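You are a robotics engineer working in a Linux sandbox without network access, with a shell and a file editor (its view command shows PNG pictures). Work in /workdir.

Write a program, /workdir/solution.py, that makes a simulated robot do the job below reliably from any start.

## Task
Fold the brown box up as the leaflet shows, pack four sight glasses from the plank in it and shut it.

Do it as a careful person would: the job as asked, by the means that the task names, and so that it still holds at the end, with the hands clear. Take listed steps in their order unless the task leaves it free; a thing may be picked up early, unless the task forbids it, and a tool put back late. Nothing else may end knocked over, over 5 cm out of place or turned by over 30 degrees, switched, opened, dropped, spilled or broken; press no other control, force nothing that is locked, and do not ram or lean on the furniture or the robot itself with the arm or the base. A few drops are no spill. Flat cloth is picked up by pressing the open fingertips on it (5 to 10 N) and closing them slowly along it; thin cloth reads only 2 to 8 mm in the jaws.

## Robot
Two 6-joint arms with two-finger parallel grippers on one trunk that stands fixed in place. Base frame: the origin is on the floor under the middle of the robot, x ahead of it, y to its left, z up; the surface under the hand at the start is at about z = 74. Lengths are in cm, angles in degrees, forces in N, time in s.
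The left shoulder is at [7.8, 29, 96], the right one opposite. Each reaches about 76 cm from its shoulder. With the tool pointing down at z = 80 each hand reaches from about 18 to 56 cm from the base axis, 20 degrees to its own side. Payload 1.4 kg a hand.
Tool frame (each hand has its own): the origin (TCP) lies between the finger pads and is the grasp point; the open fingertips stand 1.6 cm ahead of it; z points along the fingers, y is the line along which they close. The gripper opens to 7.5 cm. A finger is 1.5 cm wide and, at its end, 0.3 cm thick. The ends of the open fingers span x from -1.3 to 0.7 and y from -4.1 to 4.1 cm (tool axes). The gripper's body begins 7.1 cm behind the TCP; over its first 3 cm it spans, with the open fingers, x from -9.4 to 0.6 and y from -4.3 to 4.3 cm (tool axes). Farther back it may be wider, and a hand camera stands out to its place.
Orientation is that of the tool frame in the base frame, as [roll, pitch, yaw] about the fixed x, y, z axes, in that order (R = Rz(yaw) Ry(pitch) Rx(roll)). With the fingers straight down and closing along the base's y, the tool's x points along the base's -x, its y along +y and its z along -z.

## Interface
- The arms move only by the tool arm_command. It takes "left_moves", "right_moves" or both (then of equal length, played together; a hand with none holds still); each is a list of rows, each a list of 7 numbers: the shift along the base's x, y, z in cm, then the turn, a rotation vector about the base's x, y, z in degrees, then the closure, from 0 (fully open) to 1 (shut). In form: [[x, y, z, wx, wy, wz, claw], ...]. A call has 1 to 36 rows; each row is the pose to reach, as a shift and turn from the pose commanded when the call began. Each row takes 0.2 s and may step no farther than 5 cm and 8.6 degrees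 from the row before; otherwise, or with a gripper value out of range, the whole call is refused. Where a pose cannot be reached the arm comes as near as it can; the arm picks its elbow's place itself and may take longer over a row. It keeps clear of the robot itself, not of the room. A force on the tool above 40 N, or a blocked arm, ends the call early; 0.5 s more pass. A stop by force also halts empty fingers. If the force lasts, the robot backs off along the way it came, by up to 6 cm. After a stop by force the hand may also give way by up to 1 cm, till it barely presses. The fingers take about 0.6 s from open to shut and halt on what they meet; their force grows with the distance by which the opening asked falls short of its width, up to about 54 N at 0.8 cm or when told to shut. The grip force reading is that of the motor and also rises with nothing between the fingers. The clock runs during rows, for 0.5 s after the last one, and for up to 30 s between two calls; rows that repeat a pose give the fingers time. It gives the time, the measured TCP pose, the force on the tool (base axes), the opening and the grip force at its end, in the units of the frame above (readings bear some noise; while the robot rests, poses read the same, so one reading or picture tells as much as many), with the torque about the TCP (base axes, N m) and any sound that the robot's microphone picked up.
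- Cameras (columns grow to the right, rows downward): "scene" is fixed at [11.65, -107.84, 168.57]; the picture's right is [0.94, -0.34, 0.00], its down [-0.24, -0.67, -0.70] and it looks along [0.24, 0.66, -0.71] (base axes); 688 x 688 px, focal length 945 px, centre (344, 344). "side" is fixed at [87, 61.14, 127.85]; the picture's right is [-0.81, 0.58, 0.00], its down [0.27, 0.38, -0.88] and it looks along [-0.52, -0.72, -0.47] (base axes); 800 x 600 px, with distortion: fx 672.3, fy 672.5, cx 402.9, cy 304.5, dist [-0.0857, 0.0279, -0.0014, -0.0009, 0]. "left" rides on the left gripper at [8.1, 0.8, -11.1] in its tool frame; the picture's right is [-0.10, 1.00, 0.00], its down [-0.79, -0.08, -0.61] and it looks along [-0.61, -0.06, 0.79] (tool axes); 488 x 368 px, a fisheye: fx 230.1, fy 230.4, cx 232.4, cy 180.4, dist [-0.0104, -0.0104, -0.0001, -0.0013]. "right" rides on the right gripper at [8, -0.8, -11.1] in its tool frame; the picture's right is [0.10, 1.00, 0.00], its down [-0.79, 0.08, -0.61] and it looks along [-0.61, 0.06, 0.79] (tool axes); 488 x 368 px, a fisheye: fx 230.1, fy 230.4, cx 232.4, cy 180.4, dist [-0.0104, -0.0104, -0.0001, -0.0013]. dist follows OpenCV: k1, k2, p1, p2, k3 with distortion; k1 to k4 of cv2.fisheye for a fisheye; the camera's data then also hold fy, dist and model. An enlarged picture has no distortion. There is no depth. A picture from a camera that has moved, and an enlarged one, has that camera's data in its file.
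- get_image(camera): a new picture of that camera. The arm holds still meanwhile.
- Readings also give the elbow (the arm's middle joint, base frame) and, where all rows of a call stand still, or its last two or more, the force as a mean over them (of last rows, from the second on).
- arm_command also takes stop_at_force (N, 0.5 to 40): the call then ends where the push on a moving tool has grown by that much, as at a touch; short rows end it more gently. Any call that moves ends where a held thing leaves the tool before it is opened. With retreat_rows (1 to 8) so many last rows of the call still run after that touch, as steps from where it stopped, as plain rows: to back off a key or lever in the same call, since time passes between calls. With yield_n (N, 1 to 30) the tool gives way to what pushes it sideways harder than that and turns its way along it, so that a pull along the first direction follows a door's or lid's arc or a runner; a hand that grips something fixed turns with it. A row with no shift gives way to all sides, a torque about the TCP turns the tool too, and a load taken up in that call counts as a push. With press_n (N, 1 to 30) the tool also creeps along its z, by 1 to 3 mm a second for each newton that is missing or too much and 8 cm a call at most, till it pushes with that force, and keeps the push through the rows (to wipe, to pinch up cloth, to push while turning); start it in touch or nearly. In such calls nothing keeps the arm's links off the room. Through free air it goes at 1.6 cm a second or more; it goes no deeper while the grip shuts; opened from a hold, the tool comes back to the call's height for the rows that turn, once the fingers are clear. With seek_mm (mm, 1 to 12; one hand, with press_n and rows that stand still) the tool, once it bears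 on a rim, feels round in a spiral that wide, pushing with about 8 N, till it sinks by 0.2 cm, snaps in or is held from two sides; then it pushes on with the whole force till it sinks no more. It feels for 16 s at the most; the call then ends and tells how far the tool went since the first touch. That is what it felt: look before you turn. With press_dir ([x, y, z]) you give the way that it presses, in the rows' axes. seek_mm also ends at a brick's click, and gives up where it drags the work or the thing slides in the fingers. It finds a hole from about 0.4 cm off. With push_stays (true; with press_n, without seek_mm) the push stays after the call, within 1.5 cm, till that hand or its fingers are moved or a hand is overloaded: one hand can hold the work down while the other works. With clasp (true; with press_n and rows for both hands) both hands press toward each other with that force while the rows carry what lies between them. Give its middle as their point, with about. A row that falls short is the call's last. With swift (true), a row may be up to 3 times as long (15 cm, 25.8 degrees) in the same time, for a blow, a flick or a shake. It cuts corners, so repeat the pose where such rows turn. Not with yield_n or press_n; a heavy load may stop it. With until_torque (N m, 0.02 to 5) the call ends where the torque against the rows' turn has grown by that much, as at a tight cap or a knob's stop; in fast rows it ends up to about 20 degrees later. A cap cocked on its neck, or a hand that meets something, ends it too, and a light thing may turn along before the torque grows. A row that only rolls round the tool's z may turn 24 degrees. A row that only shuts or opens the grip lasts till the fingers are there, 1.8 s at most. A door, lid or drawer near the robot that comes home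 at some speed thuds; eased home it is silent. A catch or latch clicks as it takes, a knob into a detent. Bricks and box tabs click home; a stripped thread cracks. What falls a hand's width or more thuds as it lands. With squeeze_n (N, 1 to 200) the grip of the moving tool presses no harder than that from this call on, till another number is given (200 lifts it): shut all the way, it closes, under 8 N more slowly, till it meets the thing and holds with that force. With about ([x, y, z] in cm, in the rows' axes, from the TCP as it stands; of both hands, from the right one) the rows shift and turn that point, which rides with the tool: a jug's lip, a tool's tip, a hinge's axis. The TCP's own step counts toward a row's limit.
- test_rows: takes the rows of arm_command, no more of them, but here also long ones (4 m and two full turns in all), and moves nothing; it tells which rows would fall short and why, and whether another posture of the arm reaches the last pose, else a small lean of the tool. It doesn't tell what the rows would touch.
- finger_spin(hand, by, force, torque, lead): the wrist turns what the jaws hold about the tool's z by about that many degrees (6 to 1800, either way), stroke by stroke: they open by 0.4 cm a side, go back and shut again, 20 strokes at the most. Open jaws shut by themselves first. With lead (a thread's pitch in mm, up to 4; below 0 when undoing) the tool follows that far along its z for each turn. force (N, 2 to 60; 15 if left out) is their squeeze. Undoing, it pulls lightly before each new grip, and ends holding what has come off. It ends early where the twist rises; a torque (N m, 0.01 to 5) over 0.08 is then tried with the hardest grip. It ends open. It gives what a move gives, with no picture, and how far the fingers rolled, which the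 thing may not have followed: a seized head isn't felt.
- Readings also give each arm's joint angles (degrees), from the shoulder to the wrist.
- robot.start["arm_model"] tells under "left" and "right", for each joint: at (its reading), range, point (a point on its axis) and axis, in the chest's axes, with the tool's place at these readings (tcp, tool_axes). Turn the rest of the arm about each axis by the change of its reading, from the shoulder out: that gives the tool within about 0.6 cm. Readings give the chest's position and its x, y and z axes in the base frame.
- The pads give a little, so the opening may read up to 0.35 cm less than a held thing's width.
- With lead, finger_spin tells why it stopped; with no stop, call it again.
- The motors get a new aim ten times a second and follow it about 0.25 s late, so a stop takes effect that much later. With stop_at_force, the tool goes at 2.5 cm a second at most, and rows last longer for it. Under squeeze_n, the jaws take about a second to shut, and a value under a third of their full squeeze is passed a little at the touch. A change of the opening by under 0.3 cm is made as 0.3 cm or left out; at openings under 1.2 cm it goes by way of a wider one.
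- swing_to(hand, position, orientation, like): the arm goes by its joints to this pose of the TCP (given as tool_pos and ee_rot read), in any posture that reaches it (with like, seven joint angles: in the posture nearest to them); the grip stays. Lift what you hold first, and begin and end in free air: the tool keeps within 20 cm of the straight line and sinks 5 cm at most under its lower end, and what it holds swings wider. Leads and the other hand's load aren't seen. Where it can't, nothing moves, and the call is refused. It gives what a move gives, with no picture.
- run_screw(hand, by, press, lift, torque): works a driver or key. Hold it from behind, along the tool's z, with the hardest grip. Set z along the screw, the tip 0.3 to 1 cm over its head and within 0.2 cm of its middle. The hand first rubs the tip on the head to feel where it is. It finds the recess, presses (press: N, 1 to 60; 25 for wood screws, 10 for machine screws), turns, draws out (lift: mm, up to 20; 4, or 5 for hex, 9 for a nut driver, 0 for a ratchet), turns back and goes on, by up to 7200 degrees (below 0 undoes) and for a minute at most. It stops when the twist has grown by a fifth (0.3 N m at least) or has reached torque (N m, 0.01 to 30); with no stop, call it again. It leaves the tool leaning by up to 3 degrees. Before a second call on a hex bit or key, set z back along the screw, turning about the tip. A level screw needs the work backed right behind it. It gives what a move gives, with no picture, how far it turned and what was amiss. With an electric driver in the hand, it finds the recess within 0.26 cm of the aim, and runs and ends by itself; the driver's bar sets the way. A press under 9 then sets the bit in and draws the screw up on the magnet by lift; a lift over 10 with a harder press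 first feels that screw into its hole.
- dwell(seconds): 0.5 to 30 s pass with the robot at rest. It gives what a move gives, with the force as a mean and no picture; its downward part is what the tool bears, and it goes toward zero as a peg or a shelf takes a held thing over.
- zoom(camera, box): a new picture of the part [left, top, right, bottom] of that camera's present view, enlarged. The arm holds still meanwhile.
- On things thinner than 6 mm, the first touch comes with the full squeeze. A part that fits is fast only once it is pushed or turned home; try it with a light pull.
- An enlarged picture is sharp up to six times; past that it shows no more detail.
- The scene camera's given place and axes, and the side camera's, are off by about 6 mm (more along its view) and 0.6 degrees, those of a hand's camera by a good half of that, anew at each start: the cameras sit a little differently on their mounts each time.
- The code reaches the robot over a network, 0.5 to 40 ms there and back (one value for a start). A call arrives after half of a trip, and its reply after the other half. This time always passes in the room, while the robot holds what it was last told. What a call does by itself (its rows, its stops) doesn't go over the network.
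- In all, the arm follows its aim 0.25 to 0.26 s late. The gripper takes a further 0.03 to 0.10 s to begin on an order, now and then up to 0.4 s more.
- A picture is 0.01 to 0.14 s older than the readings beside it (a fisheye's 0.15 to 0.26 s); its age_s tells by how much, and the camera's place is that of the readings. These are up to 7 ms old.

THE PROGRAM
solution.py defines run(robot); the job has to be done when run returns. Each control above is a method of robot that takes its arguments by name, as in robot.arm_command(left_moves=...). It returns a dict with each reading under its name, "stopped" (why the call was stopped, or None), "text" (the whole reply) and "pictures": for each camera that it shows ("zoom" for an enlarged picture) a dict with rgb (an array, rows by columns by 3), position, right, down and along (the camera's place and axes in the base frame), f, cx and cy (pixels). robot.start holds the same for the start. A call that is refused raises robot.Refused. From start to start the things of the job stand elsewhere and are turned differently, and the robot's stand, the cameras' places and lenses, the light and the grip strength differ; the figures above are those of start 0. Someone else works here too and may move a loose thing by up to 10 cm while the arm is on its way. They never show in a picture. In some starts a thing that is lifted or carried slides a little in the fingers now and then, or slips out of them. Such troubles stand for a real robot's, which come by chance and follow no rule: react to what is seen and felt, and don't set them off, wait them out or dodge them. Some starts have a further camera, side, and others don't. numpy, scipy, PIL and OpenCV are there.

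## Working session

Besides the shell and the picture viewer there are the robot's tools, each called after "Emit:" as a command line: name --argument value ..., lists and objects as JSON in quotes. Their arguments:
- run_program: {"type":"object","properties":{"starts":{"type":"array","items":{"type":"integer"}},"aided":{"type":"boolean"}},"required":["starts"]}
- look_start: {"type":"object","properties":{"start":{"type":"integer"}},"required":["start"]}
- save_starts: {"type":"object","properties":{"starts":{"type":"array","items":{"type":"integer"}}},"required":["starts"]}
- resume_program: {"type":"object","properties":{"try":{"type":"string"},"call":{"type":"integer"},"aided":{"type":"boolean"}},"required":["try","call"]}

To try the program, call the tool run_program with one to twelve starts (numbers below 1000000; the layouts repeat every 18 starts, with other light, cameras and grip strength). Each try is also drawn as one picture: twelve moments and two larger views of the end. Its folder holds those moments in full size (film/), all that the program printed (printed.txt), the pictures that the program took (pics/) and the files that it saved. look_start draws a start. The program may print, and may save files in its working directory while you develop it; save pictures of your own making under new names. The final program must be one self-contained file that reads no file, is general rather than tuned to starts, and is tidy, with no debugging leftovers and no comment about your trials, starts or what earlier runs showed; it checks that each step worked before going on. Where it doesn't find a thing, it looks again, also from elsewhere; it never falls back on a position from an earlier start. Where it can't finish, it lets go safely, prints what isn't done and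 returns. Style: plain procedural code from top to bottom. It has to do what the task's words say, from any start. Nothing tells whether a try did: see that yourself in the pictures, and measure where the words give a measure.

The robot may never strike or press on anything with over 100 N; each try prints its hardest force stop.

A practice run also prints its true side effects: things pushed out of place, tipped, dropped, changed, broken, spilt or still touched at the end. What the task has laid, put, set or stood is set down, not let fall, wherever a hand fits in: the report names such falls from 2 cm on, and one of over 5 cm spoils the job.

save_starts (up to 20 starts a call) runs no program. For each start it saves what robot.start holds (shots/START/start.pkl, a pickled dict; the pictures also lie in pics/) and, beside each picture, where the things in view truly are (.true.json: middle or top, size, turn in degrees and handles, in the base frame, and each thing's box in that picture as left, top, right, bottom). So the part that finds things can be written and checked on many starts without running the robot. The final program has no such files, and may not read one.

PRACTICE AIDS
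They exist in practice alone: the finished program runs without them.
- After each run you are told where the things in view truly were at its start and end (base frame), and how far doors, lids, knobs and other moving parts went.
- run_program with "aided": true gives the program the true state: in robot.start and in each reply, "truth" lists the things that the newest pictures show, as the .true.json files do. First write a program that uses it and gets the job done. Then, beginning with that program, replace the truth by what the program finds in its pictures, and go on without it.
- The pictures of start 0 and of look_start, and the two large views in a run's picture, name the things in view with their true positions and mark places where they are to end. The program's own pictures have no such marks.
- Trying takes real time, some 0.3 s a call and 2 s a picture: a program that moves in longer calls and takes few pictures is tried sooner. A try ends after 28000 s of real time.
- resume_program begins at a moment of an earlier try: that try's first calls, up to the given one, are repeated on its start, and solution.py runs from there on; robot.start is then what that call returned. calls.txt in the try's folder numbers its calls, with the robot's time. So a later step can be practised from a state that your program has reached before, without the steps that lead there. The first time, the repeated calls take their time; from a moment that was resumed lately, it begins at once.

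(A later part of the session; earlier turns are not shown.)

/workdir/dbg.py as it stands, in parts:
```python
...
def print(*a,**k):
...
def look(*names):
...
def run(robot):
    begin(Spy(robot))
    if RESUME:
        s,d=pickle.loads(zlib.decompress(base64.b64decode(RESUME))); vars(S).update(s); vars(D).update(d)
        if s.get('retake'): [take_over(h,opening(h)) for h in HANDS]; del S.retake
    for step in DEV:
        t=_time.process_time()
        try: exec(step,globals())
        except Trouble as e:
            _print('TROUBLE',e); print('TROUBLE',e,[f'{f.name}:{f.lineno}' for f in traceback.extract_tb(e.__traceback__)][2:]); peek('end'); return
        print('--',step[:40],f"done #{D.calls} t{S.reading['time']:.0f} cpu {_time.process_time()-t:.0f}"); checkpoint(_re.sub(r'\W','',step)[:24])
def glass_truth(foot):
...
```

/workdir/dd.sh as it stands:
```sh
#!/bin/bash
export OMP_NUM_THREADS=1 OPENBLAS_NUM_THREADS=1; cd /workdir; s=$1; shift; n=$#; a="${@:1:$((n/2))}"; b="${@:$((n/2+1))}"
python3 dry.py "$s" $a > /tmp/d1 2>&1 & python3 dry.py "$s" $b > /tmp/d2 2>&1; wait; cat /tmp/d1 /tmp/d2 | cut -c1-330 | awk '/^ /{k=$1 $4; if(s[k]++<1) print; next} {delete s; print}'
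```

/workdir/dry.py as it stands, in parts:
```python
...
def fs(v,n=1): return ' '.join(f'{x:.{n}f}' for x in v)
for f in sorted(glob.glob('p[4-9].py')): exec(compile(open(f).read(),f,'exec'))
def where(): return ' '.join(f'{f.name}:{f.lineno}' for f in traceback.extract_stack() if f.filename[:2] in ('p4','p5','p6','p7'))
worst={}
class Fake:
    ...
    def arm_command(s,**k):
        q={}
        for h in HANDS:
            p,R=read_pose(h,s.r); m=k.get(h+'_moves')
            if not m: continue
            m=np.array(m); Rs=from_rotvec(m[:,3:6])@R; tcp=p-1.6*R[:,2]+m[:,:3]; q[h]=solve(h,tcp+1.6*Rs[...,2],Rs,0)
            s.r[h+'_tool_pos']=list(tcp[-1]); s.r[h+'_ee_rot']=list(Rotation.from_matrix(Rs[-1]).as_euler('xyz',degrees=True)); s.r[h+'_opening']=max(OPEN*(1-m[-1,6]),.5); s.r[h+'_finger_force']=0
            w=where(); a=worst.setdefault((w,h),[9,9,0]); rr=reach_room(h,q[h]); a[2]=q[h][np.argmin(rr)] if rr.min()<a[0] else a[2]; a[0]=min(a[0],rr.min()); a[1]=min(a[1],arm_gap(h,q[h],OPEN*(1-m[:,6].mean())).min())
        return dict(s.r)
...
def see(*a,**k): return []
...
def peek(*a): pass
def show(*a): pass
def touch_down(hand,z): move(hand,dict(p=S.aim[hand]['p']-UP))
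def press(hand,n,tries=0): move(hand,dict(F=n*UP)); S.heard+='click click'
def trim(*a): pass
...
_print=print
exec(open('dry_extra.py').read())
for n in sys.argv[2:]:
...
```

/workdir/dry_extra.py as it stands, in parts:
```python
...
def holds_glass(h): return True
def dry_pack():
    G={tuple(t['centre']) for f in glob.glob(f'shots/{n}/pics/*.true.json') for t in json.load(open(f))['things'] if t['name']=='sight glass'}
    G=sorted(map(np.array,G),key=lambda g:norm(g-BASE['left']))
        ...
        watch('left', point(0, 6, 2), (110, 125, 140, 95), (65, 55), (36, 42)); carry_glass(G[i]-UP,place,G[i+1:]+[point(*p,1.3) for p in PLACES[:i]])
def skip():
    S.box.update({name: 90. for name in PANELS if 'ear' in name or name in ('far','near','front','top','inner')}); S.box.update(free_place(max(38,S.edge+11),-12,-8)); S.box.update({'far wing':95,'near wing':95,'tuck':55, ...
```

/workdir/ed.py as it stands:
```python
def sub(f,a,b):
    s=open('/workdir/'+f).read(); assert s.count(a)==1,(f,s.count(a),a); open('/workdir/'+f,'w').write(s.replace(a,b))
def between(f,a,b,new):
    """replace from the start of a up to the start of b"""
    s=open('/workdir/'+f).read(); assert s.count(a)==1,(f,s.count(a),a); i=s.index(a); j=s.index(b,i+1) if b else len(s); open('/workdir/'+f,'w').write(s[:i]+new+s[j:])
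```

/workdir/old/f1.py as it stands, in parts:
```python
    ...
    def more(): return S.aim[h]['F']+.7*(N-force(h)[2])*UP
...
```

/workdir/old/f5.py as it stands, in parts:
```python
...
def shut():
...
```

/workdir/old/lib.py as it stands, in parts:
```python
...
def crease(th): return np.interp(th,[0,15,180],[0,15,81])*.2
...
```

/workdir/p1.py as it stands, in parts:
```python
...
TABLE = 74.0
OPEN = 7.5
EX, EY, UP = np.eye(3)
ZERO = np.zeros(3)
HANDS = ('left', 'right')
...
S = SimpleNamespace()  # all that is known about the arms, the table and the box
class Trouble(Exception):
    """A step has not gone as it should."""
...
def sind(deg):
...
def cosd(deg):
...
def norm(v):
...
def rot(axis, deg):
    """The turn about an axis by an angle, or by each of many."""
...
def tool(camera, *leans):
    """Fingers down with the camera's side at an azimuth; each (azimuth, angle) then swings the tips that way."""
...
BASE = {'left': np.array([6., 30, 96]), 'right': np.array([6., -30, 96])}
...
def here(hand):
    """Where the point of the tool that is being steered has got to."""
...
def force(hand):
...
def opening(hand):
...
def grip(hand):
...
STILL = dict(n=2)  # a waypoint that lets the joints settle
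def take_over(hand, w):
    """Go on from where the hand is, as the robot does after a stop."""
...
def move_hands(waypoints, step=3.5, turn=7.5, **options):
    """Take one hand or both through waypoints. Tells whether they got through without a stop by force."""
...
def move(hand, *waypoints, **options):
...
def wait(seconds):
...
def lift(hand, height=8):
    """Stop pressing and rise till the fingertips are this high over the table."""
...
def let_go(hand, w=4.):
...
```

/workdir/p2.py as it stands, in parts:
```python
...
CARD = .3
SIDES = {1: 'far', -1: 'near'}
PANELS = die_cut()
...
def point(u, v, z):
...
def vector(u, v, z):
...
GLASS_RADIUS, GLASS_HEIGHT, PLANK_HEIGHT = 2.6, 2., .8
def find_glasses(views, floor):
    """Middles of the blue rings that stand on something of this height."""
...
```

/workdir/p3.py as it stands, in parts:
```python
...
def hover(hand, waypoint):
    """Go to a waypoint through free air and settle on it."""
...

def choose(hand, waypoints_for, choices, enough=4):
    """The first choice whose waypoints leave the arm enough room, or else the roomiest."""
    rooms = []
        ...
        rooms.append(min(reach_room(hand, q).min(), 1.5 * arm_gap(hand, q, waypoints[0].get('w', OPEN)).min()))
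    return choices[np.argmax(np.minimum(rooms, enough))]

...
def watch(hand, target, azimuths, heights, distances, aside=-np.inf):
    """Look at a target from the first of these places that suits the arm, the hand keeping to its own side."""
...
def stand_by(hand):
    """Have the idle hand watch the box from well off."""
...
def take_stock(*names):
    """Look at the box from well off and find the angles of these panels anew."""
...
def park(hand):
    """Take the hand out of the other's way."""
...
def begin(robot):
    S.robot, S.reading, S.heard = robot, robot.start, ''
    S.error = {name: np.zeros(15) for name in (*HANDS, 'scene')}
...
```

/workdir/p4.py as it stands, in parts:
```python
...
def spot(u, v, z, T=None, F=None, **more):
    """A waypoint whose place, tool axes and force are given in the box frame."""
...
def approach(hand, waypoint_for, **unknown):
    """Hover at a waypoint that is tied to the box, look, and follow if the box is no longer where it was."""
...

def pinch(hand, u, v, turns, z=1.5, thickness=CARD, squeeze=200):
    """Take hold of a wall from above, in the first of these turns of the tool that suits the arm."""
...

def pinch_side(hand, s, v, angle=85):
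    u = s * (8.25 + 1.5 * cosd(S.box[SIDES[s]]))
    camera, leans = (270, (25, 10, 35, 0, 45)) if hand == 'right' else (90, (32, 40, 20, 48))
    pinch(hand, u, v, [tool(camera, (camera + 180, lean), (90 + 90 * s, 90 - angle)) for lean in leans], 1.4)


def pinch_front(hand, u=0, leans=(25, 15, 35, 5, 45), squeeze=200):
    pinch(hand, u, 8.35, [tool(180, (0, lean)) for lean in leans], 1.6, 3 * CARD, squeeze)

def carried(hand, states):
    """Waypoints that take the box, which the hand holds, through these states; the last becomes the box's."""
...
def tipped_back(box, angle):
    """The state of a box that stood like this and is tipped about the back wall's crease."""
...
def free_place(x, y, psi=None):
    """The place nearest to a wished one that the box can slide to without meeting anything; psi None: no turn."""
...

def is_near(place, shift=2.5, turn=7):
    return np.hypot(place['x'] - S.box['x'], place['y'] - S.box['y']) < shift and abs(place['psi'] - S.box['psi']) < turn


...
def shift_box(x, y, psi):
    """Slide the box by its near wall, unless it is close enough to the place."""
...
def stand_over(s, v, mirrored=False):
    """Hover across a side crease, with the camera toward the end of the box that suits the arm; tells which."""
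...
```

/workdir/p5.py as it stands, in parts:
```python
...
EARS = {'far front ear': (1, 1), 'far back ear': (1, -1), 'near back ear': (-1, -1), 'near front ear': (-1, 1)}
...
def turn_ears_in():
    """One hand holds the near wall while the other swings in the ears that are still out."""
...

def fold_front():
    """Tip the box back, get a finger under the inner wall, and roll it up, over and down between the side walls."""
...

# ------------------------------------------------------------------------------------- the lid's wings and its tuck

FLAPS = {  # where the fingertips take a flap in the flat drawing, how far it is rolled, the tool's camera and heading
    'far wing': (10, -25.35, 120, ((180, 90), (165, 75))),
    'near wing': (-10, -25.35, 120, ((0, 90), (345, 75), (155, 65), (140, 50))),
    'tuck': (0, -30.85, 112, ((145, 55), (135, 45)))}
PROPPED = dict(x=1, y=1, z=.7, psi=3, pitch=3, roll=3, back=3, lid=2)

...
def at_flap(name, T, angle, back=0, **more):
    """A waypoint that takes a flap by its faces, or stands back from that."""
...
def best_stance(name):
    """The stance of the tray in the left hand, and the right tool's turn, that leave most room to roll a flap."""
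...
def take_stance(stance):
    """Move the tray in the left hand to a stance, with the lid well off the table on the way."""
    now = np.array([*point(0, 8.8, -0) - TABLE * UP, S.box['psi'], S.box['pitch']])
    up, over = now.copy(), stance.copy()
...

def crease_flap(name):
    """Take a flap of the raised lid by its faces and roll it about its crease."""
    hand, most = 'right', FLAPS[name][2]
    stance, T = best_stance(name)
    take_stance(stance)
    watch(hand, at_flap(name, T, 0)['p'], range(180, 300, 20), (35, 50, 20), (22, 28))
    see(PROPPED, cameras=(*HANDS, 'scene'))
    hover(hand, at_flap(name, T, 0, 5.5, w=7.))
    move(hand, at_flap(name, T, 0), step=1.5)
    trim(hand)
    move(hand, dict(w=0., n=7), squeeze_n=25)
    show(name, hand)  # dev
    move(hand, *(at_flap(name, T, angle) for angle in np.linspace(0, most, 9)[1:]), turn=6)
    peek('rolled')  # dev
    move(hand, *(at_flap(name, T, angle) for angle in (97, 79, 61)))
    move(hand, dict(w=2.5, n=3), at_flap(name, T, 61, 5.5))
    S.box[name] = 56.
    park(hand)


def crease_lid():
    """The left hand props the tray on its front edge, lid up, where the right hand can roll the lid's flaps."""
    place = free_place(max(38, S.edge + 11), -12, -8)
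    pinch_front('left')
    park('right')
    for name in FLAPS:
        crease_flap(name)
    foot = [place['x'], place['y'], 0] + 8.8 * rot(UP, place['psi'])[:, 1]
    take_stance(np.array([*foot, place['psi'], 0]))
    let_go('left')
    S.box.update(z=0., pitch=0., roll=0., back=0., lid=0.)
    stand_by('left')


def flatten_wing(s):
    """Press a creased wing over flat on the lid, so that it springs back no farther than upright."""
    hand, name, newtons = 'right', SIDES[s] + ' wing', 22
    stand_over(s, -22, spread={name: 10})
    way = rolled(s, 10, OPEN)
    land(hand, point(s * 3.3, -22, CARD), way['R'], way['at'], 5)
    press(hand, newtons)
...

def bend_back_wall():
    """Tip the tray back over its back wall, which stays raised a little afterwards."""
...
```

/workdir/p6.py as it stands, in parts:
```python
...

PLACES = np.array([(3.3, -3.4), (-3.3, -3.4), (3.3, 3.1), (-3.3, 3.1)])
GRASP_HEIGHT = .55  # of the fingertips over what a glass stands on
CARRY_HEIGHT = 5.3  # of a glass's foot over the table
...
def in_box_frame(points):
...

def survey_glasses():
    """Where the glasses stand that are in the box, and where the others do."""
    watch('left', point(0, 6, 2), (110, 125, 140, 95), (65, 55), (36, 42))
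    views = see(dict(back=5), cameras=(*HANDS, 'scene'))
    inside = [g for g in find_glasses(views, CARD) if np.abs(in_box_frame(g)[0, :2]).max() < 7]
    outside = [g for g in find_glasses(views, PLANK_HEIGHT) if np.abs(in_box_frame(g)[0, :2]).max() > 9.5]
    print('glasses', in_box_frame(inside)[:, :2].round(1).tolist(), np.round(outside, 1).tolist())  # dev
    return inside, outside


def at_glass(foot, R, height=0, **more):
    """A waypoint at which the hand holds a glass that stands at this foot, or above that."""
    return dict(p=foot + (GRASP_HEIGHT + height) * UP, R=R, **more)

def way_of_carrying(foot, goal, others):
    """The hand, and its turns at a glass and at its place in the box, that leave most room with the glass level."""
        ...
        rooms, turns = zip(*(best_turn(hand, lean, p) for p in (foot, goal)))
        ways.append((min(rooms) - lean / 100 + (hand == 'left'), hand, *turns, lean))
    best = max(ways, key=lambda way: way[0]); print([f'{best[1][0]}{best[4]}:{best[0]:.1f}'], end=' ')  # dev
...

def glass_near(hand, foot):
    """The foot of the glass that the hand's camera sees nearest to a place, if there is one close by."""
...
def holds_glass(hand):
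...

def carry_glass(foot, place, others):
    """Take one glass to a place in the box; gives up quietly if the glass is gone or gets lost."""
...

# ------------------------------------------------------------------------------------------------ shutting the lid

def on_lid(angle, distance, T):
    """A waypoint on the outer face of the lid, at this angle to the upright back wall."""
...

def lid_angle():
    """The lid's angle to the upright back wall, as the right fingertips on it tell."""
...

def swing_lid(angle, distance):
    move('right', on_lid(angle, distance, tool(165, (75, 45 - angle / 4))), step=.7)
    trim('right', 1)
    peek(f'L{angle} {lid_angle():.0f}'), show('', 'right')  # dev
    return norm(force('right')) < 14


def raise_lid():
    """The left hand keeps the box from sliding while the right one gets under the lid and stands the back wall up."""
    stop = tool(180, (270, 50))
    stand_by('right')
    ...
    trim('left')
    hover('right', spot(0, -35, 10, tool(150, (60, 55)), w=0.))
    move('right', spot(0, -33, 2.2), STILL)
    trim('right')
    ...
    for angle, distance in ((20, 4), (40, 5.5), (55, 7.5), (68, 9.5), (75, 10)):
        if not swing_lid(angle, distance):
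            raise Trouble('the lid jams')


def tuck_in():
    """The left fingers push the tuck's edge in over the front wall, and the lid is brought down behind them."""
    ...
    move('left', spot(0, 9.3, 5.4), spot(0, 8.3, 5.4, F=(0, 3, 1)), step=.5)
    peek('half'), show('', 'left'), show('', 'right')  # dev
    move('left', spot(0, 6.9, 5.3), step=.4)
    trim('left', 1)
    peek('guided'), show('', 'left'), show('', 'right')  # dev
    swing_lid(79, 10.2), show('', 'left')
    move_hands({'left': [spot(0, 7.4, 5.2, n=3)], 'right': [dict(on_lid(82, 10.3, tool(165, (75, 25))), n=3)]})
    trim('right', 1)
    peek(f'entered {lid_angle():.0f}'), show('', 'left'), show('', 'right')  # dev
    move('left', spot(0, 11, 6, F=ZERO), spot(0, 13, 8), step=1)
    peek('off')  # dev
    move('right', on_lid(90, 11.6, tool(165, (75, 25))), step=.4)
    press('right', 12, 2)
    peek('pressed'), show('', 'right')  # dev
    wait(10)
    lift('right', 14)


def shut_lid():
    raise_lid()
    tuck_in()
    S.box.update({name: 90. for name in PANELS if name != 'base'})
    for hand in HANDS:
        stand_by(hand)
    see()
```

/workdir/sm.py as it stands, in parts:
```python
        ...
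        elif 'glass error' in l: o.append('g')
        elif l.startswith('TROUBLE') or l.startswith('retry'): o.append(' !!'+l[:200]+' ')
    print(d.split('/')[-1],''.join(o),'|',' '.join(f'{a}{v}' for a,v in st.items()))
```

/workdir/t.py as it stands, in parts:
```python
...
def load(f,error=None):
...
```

```bash
cd /workdir && python3 - <<'E'
exec(open('/workdir/ed.py').read())
sub('p3.py','''def choose(hand, waypoints_for, choices, enough=4):
    """The first choice whose waypoints leave the arm enough room, or else the roomiest."""''','''def choose(hand, waypoints_for, choices, enough=4):
    """The first choice whose waypoints leave the arm enough room, or else the roomiest; a retry asks for more."""''')
sub('p3.py',"np.minimum(rooms, enough))]","np.minimum(rooms, enough + 3 * S.retries))]")
sub('p3.py',"S.robot, S.reading, S.heard = robot, robot.start, ''","S.robot, S.reading, S.heard, S.retries = robot, robot.start, '', 0")
sub('p4.py',"(90, (32, 40, 20, 48))","(90, (37, 30, 44, 20))")
sub('p4.py',"""def is_near(place, shift=2.5, turn=7):
    return np.hypot(place['x'] - S.box['x'], place['y'] - S.box['y']) < shift and abs(place['psi'] - S.box['psi']) < turn
""","""def is_near(place, shift=2.5):
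    return norm([place[key] - S.box[key] for key in 'xy']) < shift and abs(place['psi'] - S.box['psi']) < 7
""")
between('p4.py','def pinch(hand','def pinch_side','''def pinch(hand, u, v, turns, z, thickness):
    """Take hold of a wall from above, in the first of these turns of the tool that suits the arm."""
    T = choose(hand, lambda T: [spot(u, v, height, T, w=4.5) for height in (z, 8)], turns)
    for _ in range(3):
        approach(hand, lambda: spot(u, v, 8, T, w=4.5))
        move(hand, spot(u, v, 7, T), spot(u, v, z), STILL, step=2)
        trim(hand)
        move(hand, dict(w=0, n=7), squeeze_n=200)
        if grip(hand) < 30:
            move(hand, dict(w=opening(hand) + 1.2, n=3), dict(w=0, n=5))
        show('pinch', hand)  # dev
        if holds(hand, thickness):
            return
        let_go(hand)
    raise Trouble('the fingers do not get hold of the wall')


def holds(hand, thickness):
    return thickness / 3 < opening(hand) < thickness + .5


''')
sub('p4.py',"for lean in leans], 1.4)","for lean in leans], 1.4, CARD)")
between('p4.py','def pinch_front','def carried','''def pinch_front(hand):
    pinch(hand, 0, 8.35, [tool(180, (0, lean)) for lean in (25, 15, 35, 5, 45)], 1.6, 3 * CARD)


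''')
between('p5.py','def fold_front','# ------------------------------------------------------------------------------------- the lid','''def roll_front():
    """Tip the box back, get a finger under the inner wall, and roll it up, over and down between the side walls."""
    hand, u = 'left', -4

    def waypoint(side, v, z, lean=45, w=0., Fv=0, Fz=0):
        return spot(u, v, z, tool(180, (0, side), (270, lean)), (0, Fv, Fz), w=w, at=-w / 2 * EY)

    def arc(angle, push):
        c, s = cosd(angle), sind(angle)
        return dict(waypoint(side, 8.65 + 7 * c, 7 * s, 45, 0, push * s, -push * c), n=3)

    shift_box(max(39.5, S.edge + 9), -17, -3)
    pinch_side('right', 1, -4, 91)
    side = choose(hand, lambda side: [waypoint(side, 20.5, 3.9), waypoint(side, 8.3, 1.4, 0)], (34, 28, 22), 2)
    flat = dict(S.box)
    up = carried('right', [tipped_back(flat, 18)])
    down = [dict(carried('right', [tipped_back(flat, angle)])[-1], n=3) for angle in (12, 6, 0)]
    hover(hand, waypoint(side, 21.5, 10))
    move('right', *up, turn=3)
    move(hand, waypoint(side, 20.5, 3.9))
    trim(hand)
    move(hand, waypoint(side, 15, 3.5), step=1)
    move_hands({hand: [arc(angle, 2) for angle in (34, 44, 54)], 'right': down})
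    for angle in (66, 78, 90):
        move(hand, arc(angle, 3), step=.8)
        if (here(hand) - S.aim[hand]['p']) @ vector(0, 1, 0) > 1:
            move(hand, waypoint(side, 18, 8))
            raise Trouble('the front wall does not come up')
    peek('90'), show('', hand)  # dev
    move(hand, waypoint(side, 6.9, 7.6, 38, 4.4, 3, 2), waypoint(side, 5.5, 6.5, 30, 5.2, 2, 3), step=.6, turn=4)
    for way in ((5, 4.9, 22, 5.1, 1, 5), (5, 3.4, 12, 4.3, 1, 5), (5.5, 2.1, 3, 3.4, 1, 5), (6.3, 1.4, 0, 2.4, 1, 4)):
        move(hand, waypoint(side, *way), step=.6, turn=4)
    move(hand, spot(u, 8.3, 1.4, F=ZERO, w=0., at=ZERO, n=5), dict(n=3), squeeze_n=200)
    peek('shut'), show('', hand)  # dev
    if not holds(hand, 3 * CARD):
        raise Trouble('the inner wall has not rolled over the ears')
    let_go('right')
    S.box.update({name: 90. for name in EARS if 'front' in name}, front=90., top=75., inner=105., far=88., near=88.)


def tabs_home():
    return S.heard.count('click') >= 2


def click_tabs():
    """Press the front wall's ridge down while the left hand squeezes the inner wall's tabs into their slots."""
    stand_by('right')
    move('left', *carried('left', [free_place(max(39.5, S.edge + 10), -14, -5)]), step=1.5, turn=4)
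    trim('left')
    for u, v, newtons in ((6.5, 7.9, 19), (6, 8.2, 25), (5, 7.7, 28)):
        see()
        T = choose('right', lambda T: [spot(u, v, z, T, w=0) for z in (4.3, 7)],
                   [tool(270, (90, lean), (180, side)) for side, lean in product((10, 18), (2, 10, 18, 26))])
        hover('right', spot(u, v, 7, T, w=0.))
        move('right', spot(u, v, 5.4))
        touch_down('right', TABLE + 4.8)
        press('right', newtons)
        for squeeze in (15, 40, 40):
            if not tabs_home():
                move('left', dict(w=1.6, n=3))
                move('left', dict(w=0., n=6), squeeze_n=squeeze)
                peek(f'sq {squeeze}'), show('', 'right')  # dev
        lift('right')
        stand_by('right')
        if tabs_home():
            return let_go('left')
    raise Trouble('the tabs of the inner wall have not clicked home')


def make_front():
    if not tabs_home():
        turn_ears_in()
        roll_front()
        click_tabs()
    S.box.update({name: 90. for name in EARS if 'front' in name}, front=90., top=86., inner=94., far=89., near=89.)


''')
between('p6.py' if False else 'p5.py','def crease_flap','def flatten_wing','''def crease_flap(name):
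    """Take a flap of the raised lid by its faces and roll it about its crease."""
    hand, most = 'right', FLAPS[name][2]
    park(hand)
    stance, T = best_stance(name)
    take_stance(stance)
    watch(hand, at_flap(name, T, 0)['p'], range(180, 300, 20), (35, 50, 20), (22, 28))
    if not holds('left', 3 * CARD):
        raise Trouble('the box has slipped out of the fingers')
    see(PROPPED, cameras=(*HANDS, 'scene'))
    hover(hand, at_flap(name, T, 0, 5.5, w=7.))
    move(hand, at_flap(name, T, 0), step=1.5)
    trim(hand)
    move(hand, dict(w=0., n=7), squeeze_n=25)
    show(name, hand)  # dev
    move(hand, *(at_flap(name, T, angle) for angle in np.linspace(0, most, 9)[1:]), turn=6)
    rolled_over = holds(hand, CARD)
    peek('rolled')  # dev
    move(hand, *(at_flap(name, T, angle) for angle in (97, 79, 61)))
    move(hand, dict(w=2.5, n=3), at_flap(name, T, 61, 5.5))
    S.box[name] = 56. * rolled_over


def crease_lid(names):
    """The left hand props the tray on its front edge, lid up, where the right hand can roll the lid's flaps."""
    place = free_place(max(38, S.edge + 11), -12, -8)
    pinch_front('left')
    try:
        for name in names * 2:
            if S.box[name] < CREASED:
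                crease_flap(name)
    finally:
        park('right')
        if holds('left', 3 * CARD):
            foot = [place['x'], place['y'], 0] + 8.8 * rot(UP, place['psi'])[:, 1]
            take_stance(np.array([*foot, place['psi'], 0]))
        S.box.update(z=0., pitch=0., roll=0., back=0., lid=0.)
        let_go('left')
    stand_by('left')


''')
sub('p5.py',"PROPPED = dict(","CREASED, UPRIGHT = 36, 83  # the least angles that the tuck and the wings are to keep\nPROPPED = dict(")
sub('p5.py',"stand_over(s, -22, spread={name: 10})","stand_over(s, -22)")
sub('p5.py',"point(0, 8.8, -0)","point(0, 8.8, 0)")
between('p5.py','def bend_back_wall',None,'''def fold_lid_flaps():
    flat = [name for name in FLAPS if S.box[name] < CREASED]
    if flat:
        crease_lid(flat)
    for s in (-1, 1):
        if CREASED <= S.box[SIDES[s] + ' wing'] < UPRIGHT:
            flatten_wing(s)
    take_stock(*FLAPS)
    if min(S.box['far wing'], S.box['near wing']) < UPRIGHT or S.box['tuck'] < CREASED:
        raise Trouble('a flap of the lid has sprung back')
    S.box.update({'far wing': 95., 'near wing': 95., 'tuck': 55.})


def bend_back_wall():
    """Tip the tray back over its back wall, which stays raised a little afterwards."""
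    if S.box['back'] < 15:
        pinch_front('right')
        flat = dict(S.box)
        move('right', *carried('right', [tipped_back(flat, angle) for angle in (27, 54, 80)]), turn=6)
        peek('pitched')  # dev
        move('right', *carried('right', [tipped_back(flat, angle) for angle in (54, 27, 0)]), turn=7)
        let_go('right')
        S.box['back'] = 24.
        take_stock('back')
    if S.box['back'] < 15:
        raise Trouble('the back wall has sprung back')
''')
# packing
sub('p6.py',"PLACES = np.array([(3.3, -3.4), (-3.3, -3.4), (3.3, 3.1), (-3.3, 3.1)])","PLACES = np.array([(3.3, -3.4), (-3.3, -3.4), (3.3, 3.1), (-3.3, 3.1),  # the best first\n                   *product(np.arange(-4, 4.1, .5), np.arange(-4, 3.6, .5))])")
between('p6.py','def survey_glasses','def at_glass','''def survey_glasses():
    """Where the glasses stand that are well inside the box, and where the others do."""
    watch('left', point(0, 6, 2), (110, 125, 140, 95), (65, 55), (36, 42))
    views = see(dict(back=5))
    park('left')
    views += look('scene')
    packed = [g for g in find_glasses(views, CARD) if (np.abs(in_box_frame(g)[0, :2] + [0, .5]) < 5.1).all()]
    others = [g for g in find_glasses(views, PLANK_HEIGHT) if all(norm(g - p) > 3.5 for p in packed)]
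    print('glasses', in_box_frame(packed)[:, :2].round(1).tolist(), np.round(others, 1).tolist())  # dev
    return packed, others


''')
between('p6.py',"        ways.append((min(rooms)","def glass_near",'''        ways.append((min(rooms) - lean / 100 + (hand == 'left'), hand, *turns))
    return max(ways, key=lambda way: way[0])[1:]


''')
between('p6.py','def carry_glass','# ------------------------------------------------------------------------------------------------ shutting','''def pick_glass(hand, foot, R):
    """Look for a glass from close by, take it and lift it; tells whether the hand has it."""
    for _ in range(3):
        hover(hand, at_glass(foot, R, 7, w=OPEN))
        expected, foot = foot, glass_near(hand, foot)
        if foot is None:
            return False
        if norm(foot - expected) < 1.5:
            break
    glass_truth(foot)  # dev
    move(hand, at_glass(foot, R, 2.5), STILL, step=2)
    trim(hand, 2)
    move(hand, at_glass(foot, R), STILL, step=1)
    trim(hand, 1)
    move(hand, dict(w=0., n=7), squeeze_n=25)
    show('glass', hand)  # dev
    if holds_glass(hand):
        move(hand, at_glass(foot, R, TABLE + CARRY_HEIGHT - foot[2]), STILL, step=2)
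        trim(hand, 1)
    return holds_glass(hand)


def set_glass(hand, place, R):
    """Carry the glass over its place in the box, look again, and set it down unless it has got lost."""
    for _ in range(3):
        goal = point(*place, CARD)
        move(hand, at_glass(goal, R, CARRY_HEIGHT - CARD), STILL, step=2.5, turn=6)
        trim(hand, 2)
        if not holds_glass(hand):
            return
        see()
        if norm(point(*place, CARD) - goal) < .8:
            move(hand, at_glass(goal, R, 1), step=1.2)
            move(hand, at_glass(goal, R), STILL, step=.4)
            show('set', hand)  # dev
            return
    raise Trouble('the box does not stay where it is')


def pack_glasses():
    for _ in range(8):
        packed, others = survey_glasses()
        if len(packed) >= 4:
            return
        if not others:
            raise Trouble('there is no further glass to be seen')
        gaps = cdist(PLACES, [(99, 99), *in_box_frame(packed)[:, :2]]).min(1)
        place = PLACES[np.argmax(np.minimum(gaps, 2 * GLASS_RADIUS + .6))]
        glass, *others = sorted(others, key=lambda g: norm(g - BASE['left']) * (np.abs(in_box_frame(g)).max() > 9))
        foot = glass - GLASS_HEIGHT / 2 * UP
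        hand, R, R_in_box = way_of_carrying(foot, point(*place, CARD), others + packed)
        if pick_glass(hand, foot, R):
            set_glass(hand, place, R_in_box)
        let_go(hand, max(6.2, opening(hand)))
        if hand == 'right':
            stand_by(hand)
    raise Trouble('the four glasses are not all in the box')


''')
between('p6.py','def lid_angle','def raise_lid','''def swing_lid(angle, distance):
    """Push the lid on to an angle with the right fingertips, this far from its crease."""
    move('right', on_lid(angle, distance, tool(165, (75, max(25, 45 - angle / 4)))), step=.7)
    trim('right', 1)
    peek(f'L{angle}'), show('', 'right')  # dev
    if norm(force('right')) > 16:
        raise Trouble('the lid jams')


''')
sub('p6.py',"""        if not swing_lid(angle, distance):
            raise Trouble('the lid jams')
""","        swing_lid(angle, distance)\n")
between('p6.py',"    peek('half')",None,'''    move('left', spot(0, 6.9, 5.3), step=.4)
    trim('left', 1)
    peek('guided'), show('', 'left'), show('', 'right')  # dev
    swing_lid(79, 10.2)
    move_hands({'left': [spot(0, 7.4, 5.2, n=3)], 'right': [dict(on_lid(82, 10.3, tool(165, (75, 25))), n=3)]})
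    trim('right', 1)
    move('left', spot(0, 11, 6, F=ZERO), spot(0, 13, 8), step=1)
    swing_lid(85, 10.8)
    swing_lid(88, 11.3)
    move('right', on_lid(90, 11.6, tool(165, (75, 25))), step=.4)
    press('right', 12, 2)
    peek('pressed'), show('', 'right')  # dev
    wait(10)
    lift('right', 14)


def shut_lid():
    if S.box['lid'] < 87:
        raise_lid()
        tuck_in()
        S.box.update({name: 90. for name in PANELS if name != 'base'})
        take_stock('lid', 'tuck')
    if S.box['lid'] < 87 or S.box['tuck'] < 65:
        raise Trouble('the lid is not shut with its tuck inside')
''')
open('p7.py','w').write('''

# -------------------------------------------------------------------------------------------------- the whole job

STEPS = (  # what is to be done, how, and the panels that a failed try may leave at any angle
    ('find the flat box', calibrate, ()),
    ('raise the side walls', raise_side_walls, ('near', 'far')),
    ('turn the ears in', turn_ears_in, tuple(EARS)),
    ('roll the front wall over and click it home', make_front, ('front', 'top', 'inner', *EARS)),
    ("fold the lid's wings and tuck", fold_lid_flaps, tuple(FLAPS)),
    ('bend the back wall', bend_back_wall, ('back',)),
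    ('pack four sight glasses', pack_glasses, ('back',)),
    ('shut the lid', shut_lid, ('back', 'lid', 'tuck')))


def withdraw():
    """Set down a glass that is being held, open both hands and lift them off the work."""
    for hand in HANDS:
        take_over(hand, S.aim[hand]['w'])
        with suppress(Trouble, S.robot.Refused):
            if holds_glass(hand):
                move(hand, dict(p=np.r_[here(hand)[:2], TABLE + GRASP_HEIGHT]), step=.4, stop_at_force=10)
            let_go(hand, min(OPEN, opening(hand) + 2))


def succeeds(step, panels):
    """Try a step a few times, with a fresh look at the box after each try that fails."""
    for S.retries in range(4):
        try:
            if S.retries and panels:
                take_stock(*panels)
            step()
            return True
        except (Trouble, S.robot.Refused) as trouble:
            print('Trouble:', trouble)
            print([f'{f.name}:{f.lineno}' for f in traceback.extract_tb(trouble.__traceback__)][1:]), peek('trouble')  # dev
            withdraw()
    return False


def run(robot):
    begin(robot)
    for i, (_, step, panels) in enumerate(STEPS):
        if not succeeds(step, panels):
            print('Not done:', '; '.join(task for task, _, _ in STEPS[i:]))
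            return
    print('The box is folded, packed and shut.')
''')
sub('dbg.py',"""        try: exec(step,globals())
""","""        try:
            if step.isdigit():
                _,f,panels=STEPS[int(step)]; step=f.__name__
                if not succeeds(f,panels): raise Trouble('gave up')
            else: exec(step,globals())
""")
sub('dbg.py',"        if s.get('retake')","        S.retries=0\n        if s.get('retake')")
E
cat > all.sh <<'E'
#!/bin/bash
# all.sh [-r RUN@CALL] [first step number] [last]
cd /workdir; pre=(); while [[ $1 == -* ]]; do pre+=("$1" "$2"); shift 2; done
./mk.py "${pre[@]}" $(seq ${1:-0} ${2:-7})
E
python3 - <<'E'
exec(open('/workdir/ed.py').read())
sub('sm.py',"l.startswith('TROUBLE') or l.startswith('retry')","l.startswith('TROUBLE') or l.startswith('Trouble') or l.startswith(\"['\")")
sub('sm.py',"l[:200]","l[:170].replace(\"'\",'')")
sub('dry.py',"for f in sorted(glob.glob('p[4-9].py')): exec(compile(open(f).read(),f,'exec'))\n","")
sub('dry.py',"s.r[h+'_opening']=max(OPEN*(1-m[-1,6]),.5)","s.r[h+'_opening']=max(OPEN*(1-m[-1,6]),.5)")
sub('dry.py',"def press(hand,n,tries=0): move(hand,dict(F=n*UP)); S.heard+='click click'","def press(hand,n,tries=0): move(hand,dict(F=n*UP)); S.heard+='click click'*(n==19)")
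between('dry_extra.py','def dry_pack','def skip','''def survey_glasses():
    G=sorted(map(np.array,{tuple(t['centre']) for f in glob.glob(f'shots/{n}/pics/*.true.json') for t in json.load(open(f))['things'] if t['name']=='sight glass'}),key=lambda g:norm(g-BASE['left']))
    k=S.k=getattr(S,'k',-1)%5+1 if getattr(S,'k',-1)>=0 and S.k<4 else 0
    watch('left', point(0, 6, 2), (110, 125, 140, 95), (65, 55), (36, 42)); park('left')
    return [point(*p,1.3) for p in PLACES[:k]],G[k:] or G[:1]
''')
E
time ./dd.sh "raise_side_walls();turn_ears_in();make_front();fold_lid_flaps();bend_back_wall();pack_glasses();shut_lid()" 0 5 4 7 16 17 6 13
```

```text
0 edge 20.0 39 -18 -16 | 38 -19 -8 | 38 -14 -5 | far wing 11.9 [ 46.  -6.   0. -37.  34.] [-1.  0.  0.] near wing 6.1 [ 46.  -8.   0. -14.  26.] [-0.9  0.4 -0. ] tuck 13.5 [45. -9.  0. -2. 27.] [-0.7  0.7 -0. ] 38 -12 -8 | 38 -12 -8 | 38 -12 -8 | 38 -12 -8 |
5 edge 14.0 38 -14 -26 | 38 -17 -23 | 38 -14 -20 | far wing 11.0 [ 41.   2.   0. -23.  36.] [-1.  0.  0.] near wing 7.9 [ 41.   0.   0. -65.  38.] [ 1. -0.  0.] tuck 9.5 [ 40. -12.   0.  -5.  33.] [-0.7  0.7 -0. ] 38 -12 -18 | 38 -12 -18 | 38 -12 -18 | 38 -12 -18 |
      r -0.0 9.0 shut_lid:197 raise_lid:162 q -63 43 121 36 53 24
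4 edge 24.5 38 -25 -6 | 38 -25 -6 | 40 -16 -5 | far wing 3.4 [ 40. -14.   0. -44.  51.] [-1.   0.3  0. ] near wing 5.4 [ 47. -12.   0. -21.  27.] [-0.9  0.4 -0. ] tuck 14.3 [ 48. -11.   0.  -1.  23.] [-0.7  0.7 -0. ] 38 -16 -3 | 38 -16 -3 | 38 -16 -3 | 38 -16 -3 |
7 edge 15.5 38 -19 -6 | 38 -19 -6 | 40 -14 -5 | far wing 8.3 [ 43. -10.   0. -43.  42.] [-1.  0.  0.] near wing 5.0 [42. -3.  0. -7. 23.] [-0.9  0.4 -0. ] tuck 10.4 [ 42. -10.   0.  -3.  27.] [-0.7  0.7 -0. ] 38 -12 -8 | 38 -12 -8 | 38 -12 -8 | 38 -12 -8 |
16 edge 23.0 39 -25 -1 | 39 -25 -1 | 40 -16 0 | far wing 2.8 [ 40. -15.   0. -50.  52.] [-1.   0.3  0. ] near wing 5.5 [ 50.  -9.   0. -16.  26.] [-0.9  0.4 -0. ] tuck 14.1 [ 47. -13.   0.  -4.  24.] [-0.7  0.7 -0. ] 38 -16 2 | 38 -16 2 | 38 -16 2 | 38 -16 2 |
      r 0.3 9.0 shut_lid:197 raise_lid:161 q -48 53 65 88 49 31
17 edge 29.5 38 -18 -2 | 38 -18 -2 | 40 -14 -5 | far wing 12.6 [ 48.  -5.   0. -35.  32.] [-1.  0.  0.] near wing 7.2 [50. -1.  0. -8. 25.] [-0.9  0.4 -0. ] tuck 14.5 [52. -1.  0.  3. 22.] [-0.7  0.7 -0. ] 40 -12 -8 | 40 -12 -8 | 40 -12 -8 | 40 -12 -8 |
6 edge 25.0 39 -15 -16 | 40 -17 -3 | 40 -14 -5 | far wing 13.2 [ 50.  -1.   0. -32.  30.] [-1.  0.  0.] near wing 9.2 [51.  2.  0. -7. 27.] [-0.9  0.4 -0. ] tuck 14.5 [48.  2.  0.  0. 22.] [-0.8  0.6 -0. ] 38 -12 -8 | 38 -12 -8 | 38 -12 -8 | 38 -12 -8 |
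13 edge 28.5 39 -20 -6 | 39 -20 -6 | 40 -14 -5 | far wing 9.6 [ 44. -10.   0. -42.  39.] [-1.  0.  0.] near wing 7.0 [ 49.  -9.   0. -18.  26.] [-0.9  0.4 -0. ] tuck 14.3 [ 48. -10.   0.  -2.  23.] [-0.7  0.7 -0. ] 40 -12 -8 | 40 -12 -8 | 40 -12 -8 | 40 -12 -8 |
real	1m48.132s
user	2m48.519s
sys	0m28.593s
```

```bash
cd /workdir && python3 - <<'E'
exec(open('/workdir/ed.py').read())
sub('p6.py',"""    hover('right', spot(0, -35, 10, tool(150, (60, 55)), w=0.))
""","""    T = choose('right', lambda T: [spot(0, v, z, T, w=0.) for v, z in ((-35, 10), (-33, 2.2), (-23, 10))],
               [tool(a + 90, (a, lean)) for lean in (55, 48) for a in (60, 45, 75, 30)], 2)
    hover('right', spot(0, -35, 10, T, w=0.))
""")
E
./dd.sh "skip();shut_lid()" 5 16 4 0 7 17; ./all.sh
```

```text
5 edge 14.0 38 -12 -18 | 38 -12 -18 |
      r -1.2 9.0 shut_lid:199 raise_lid:166 q -50 43 120 39 52 28
16 edge 23.0 38 -16 2 | 38 -16 2 |
4 edge 24.5 38 -16 -3 | 38 -16 -3 |
0 edge 20.0 38 -12 -8 | 38 -12 -8 |
7 edge 15.5 38 -12 -8 | 38 -12 -8 |
17 edge 29.5 40 -12 -8 | 40 -12 -8 |
```

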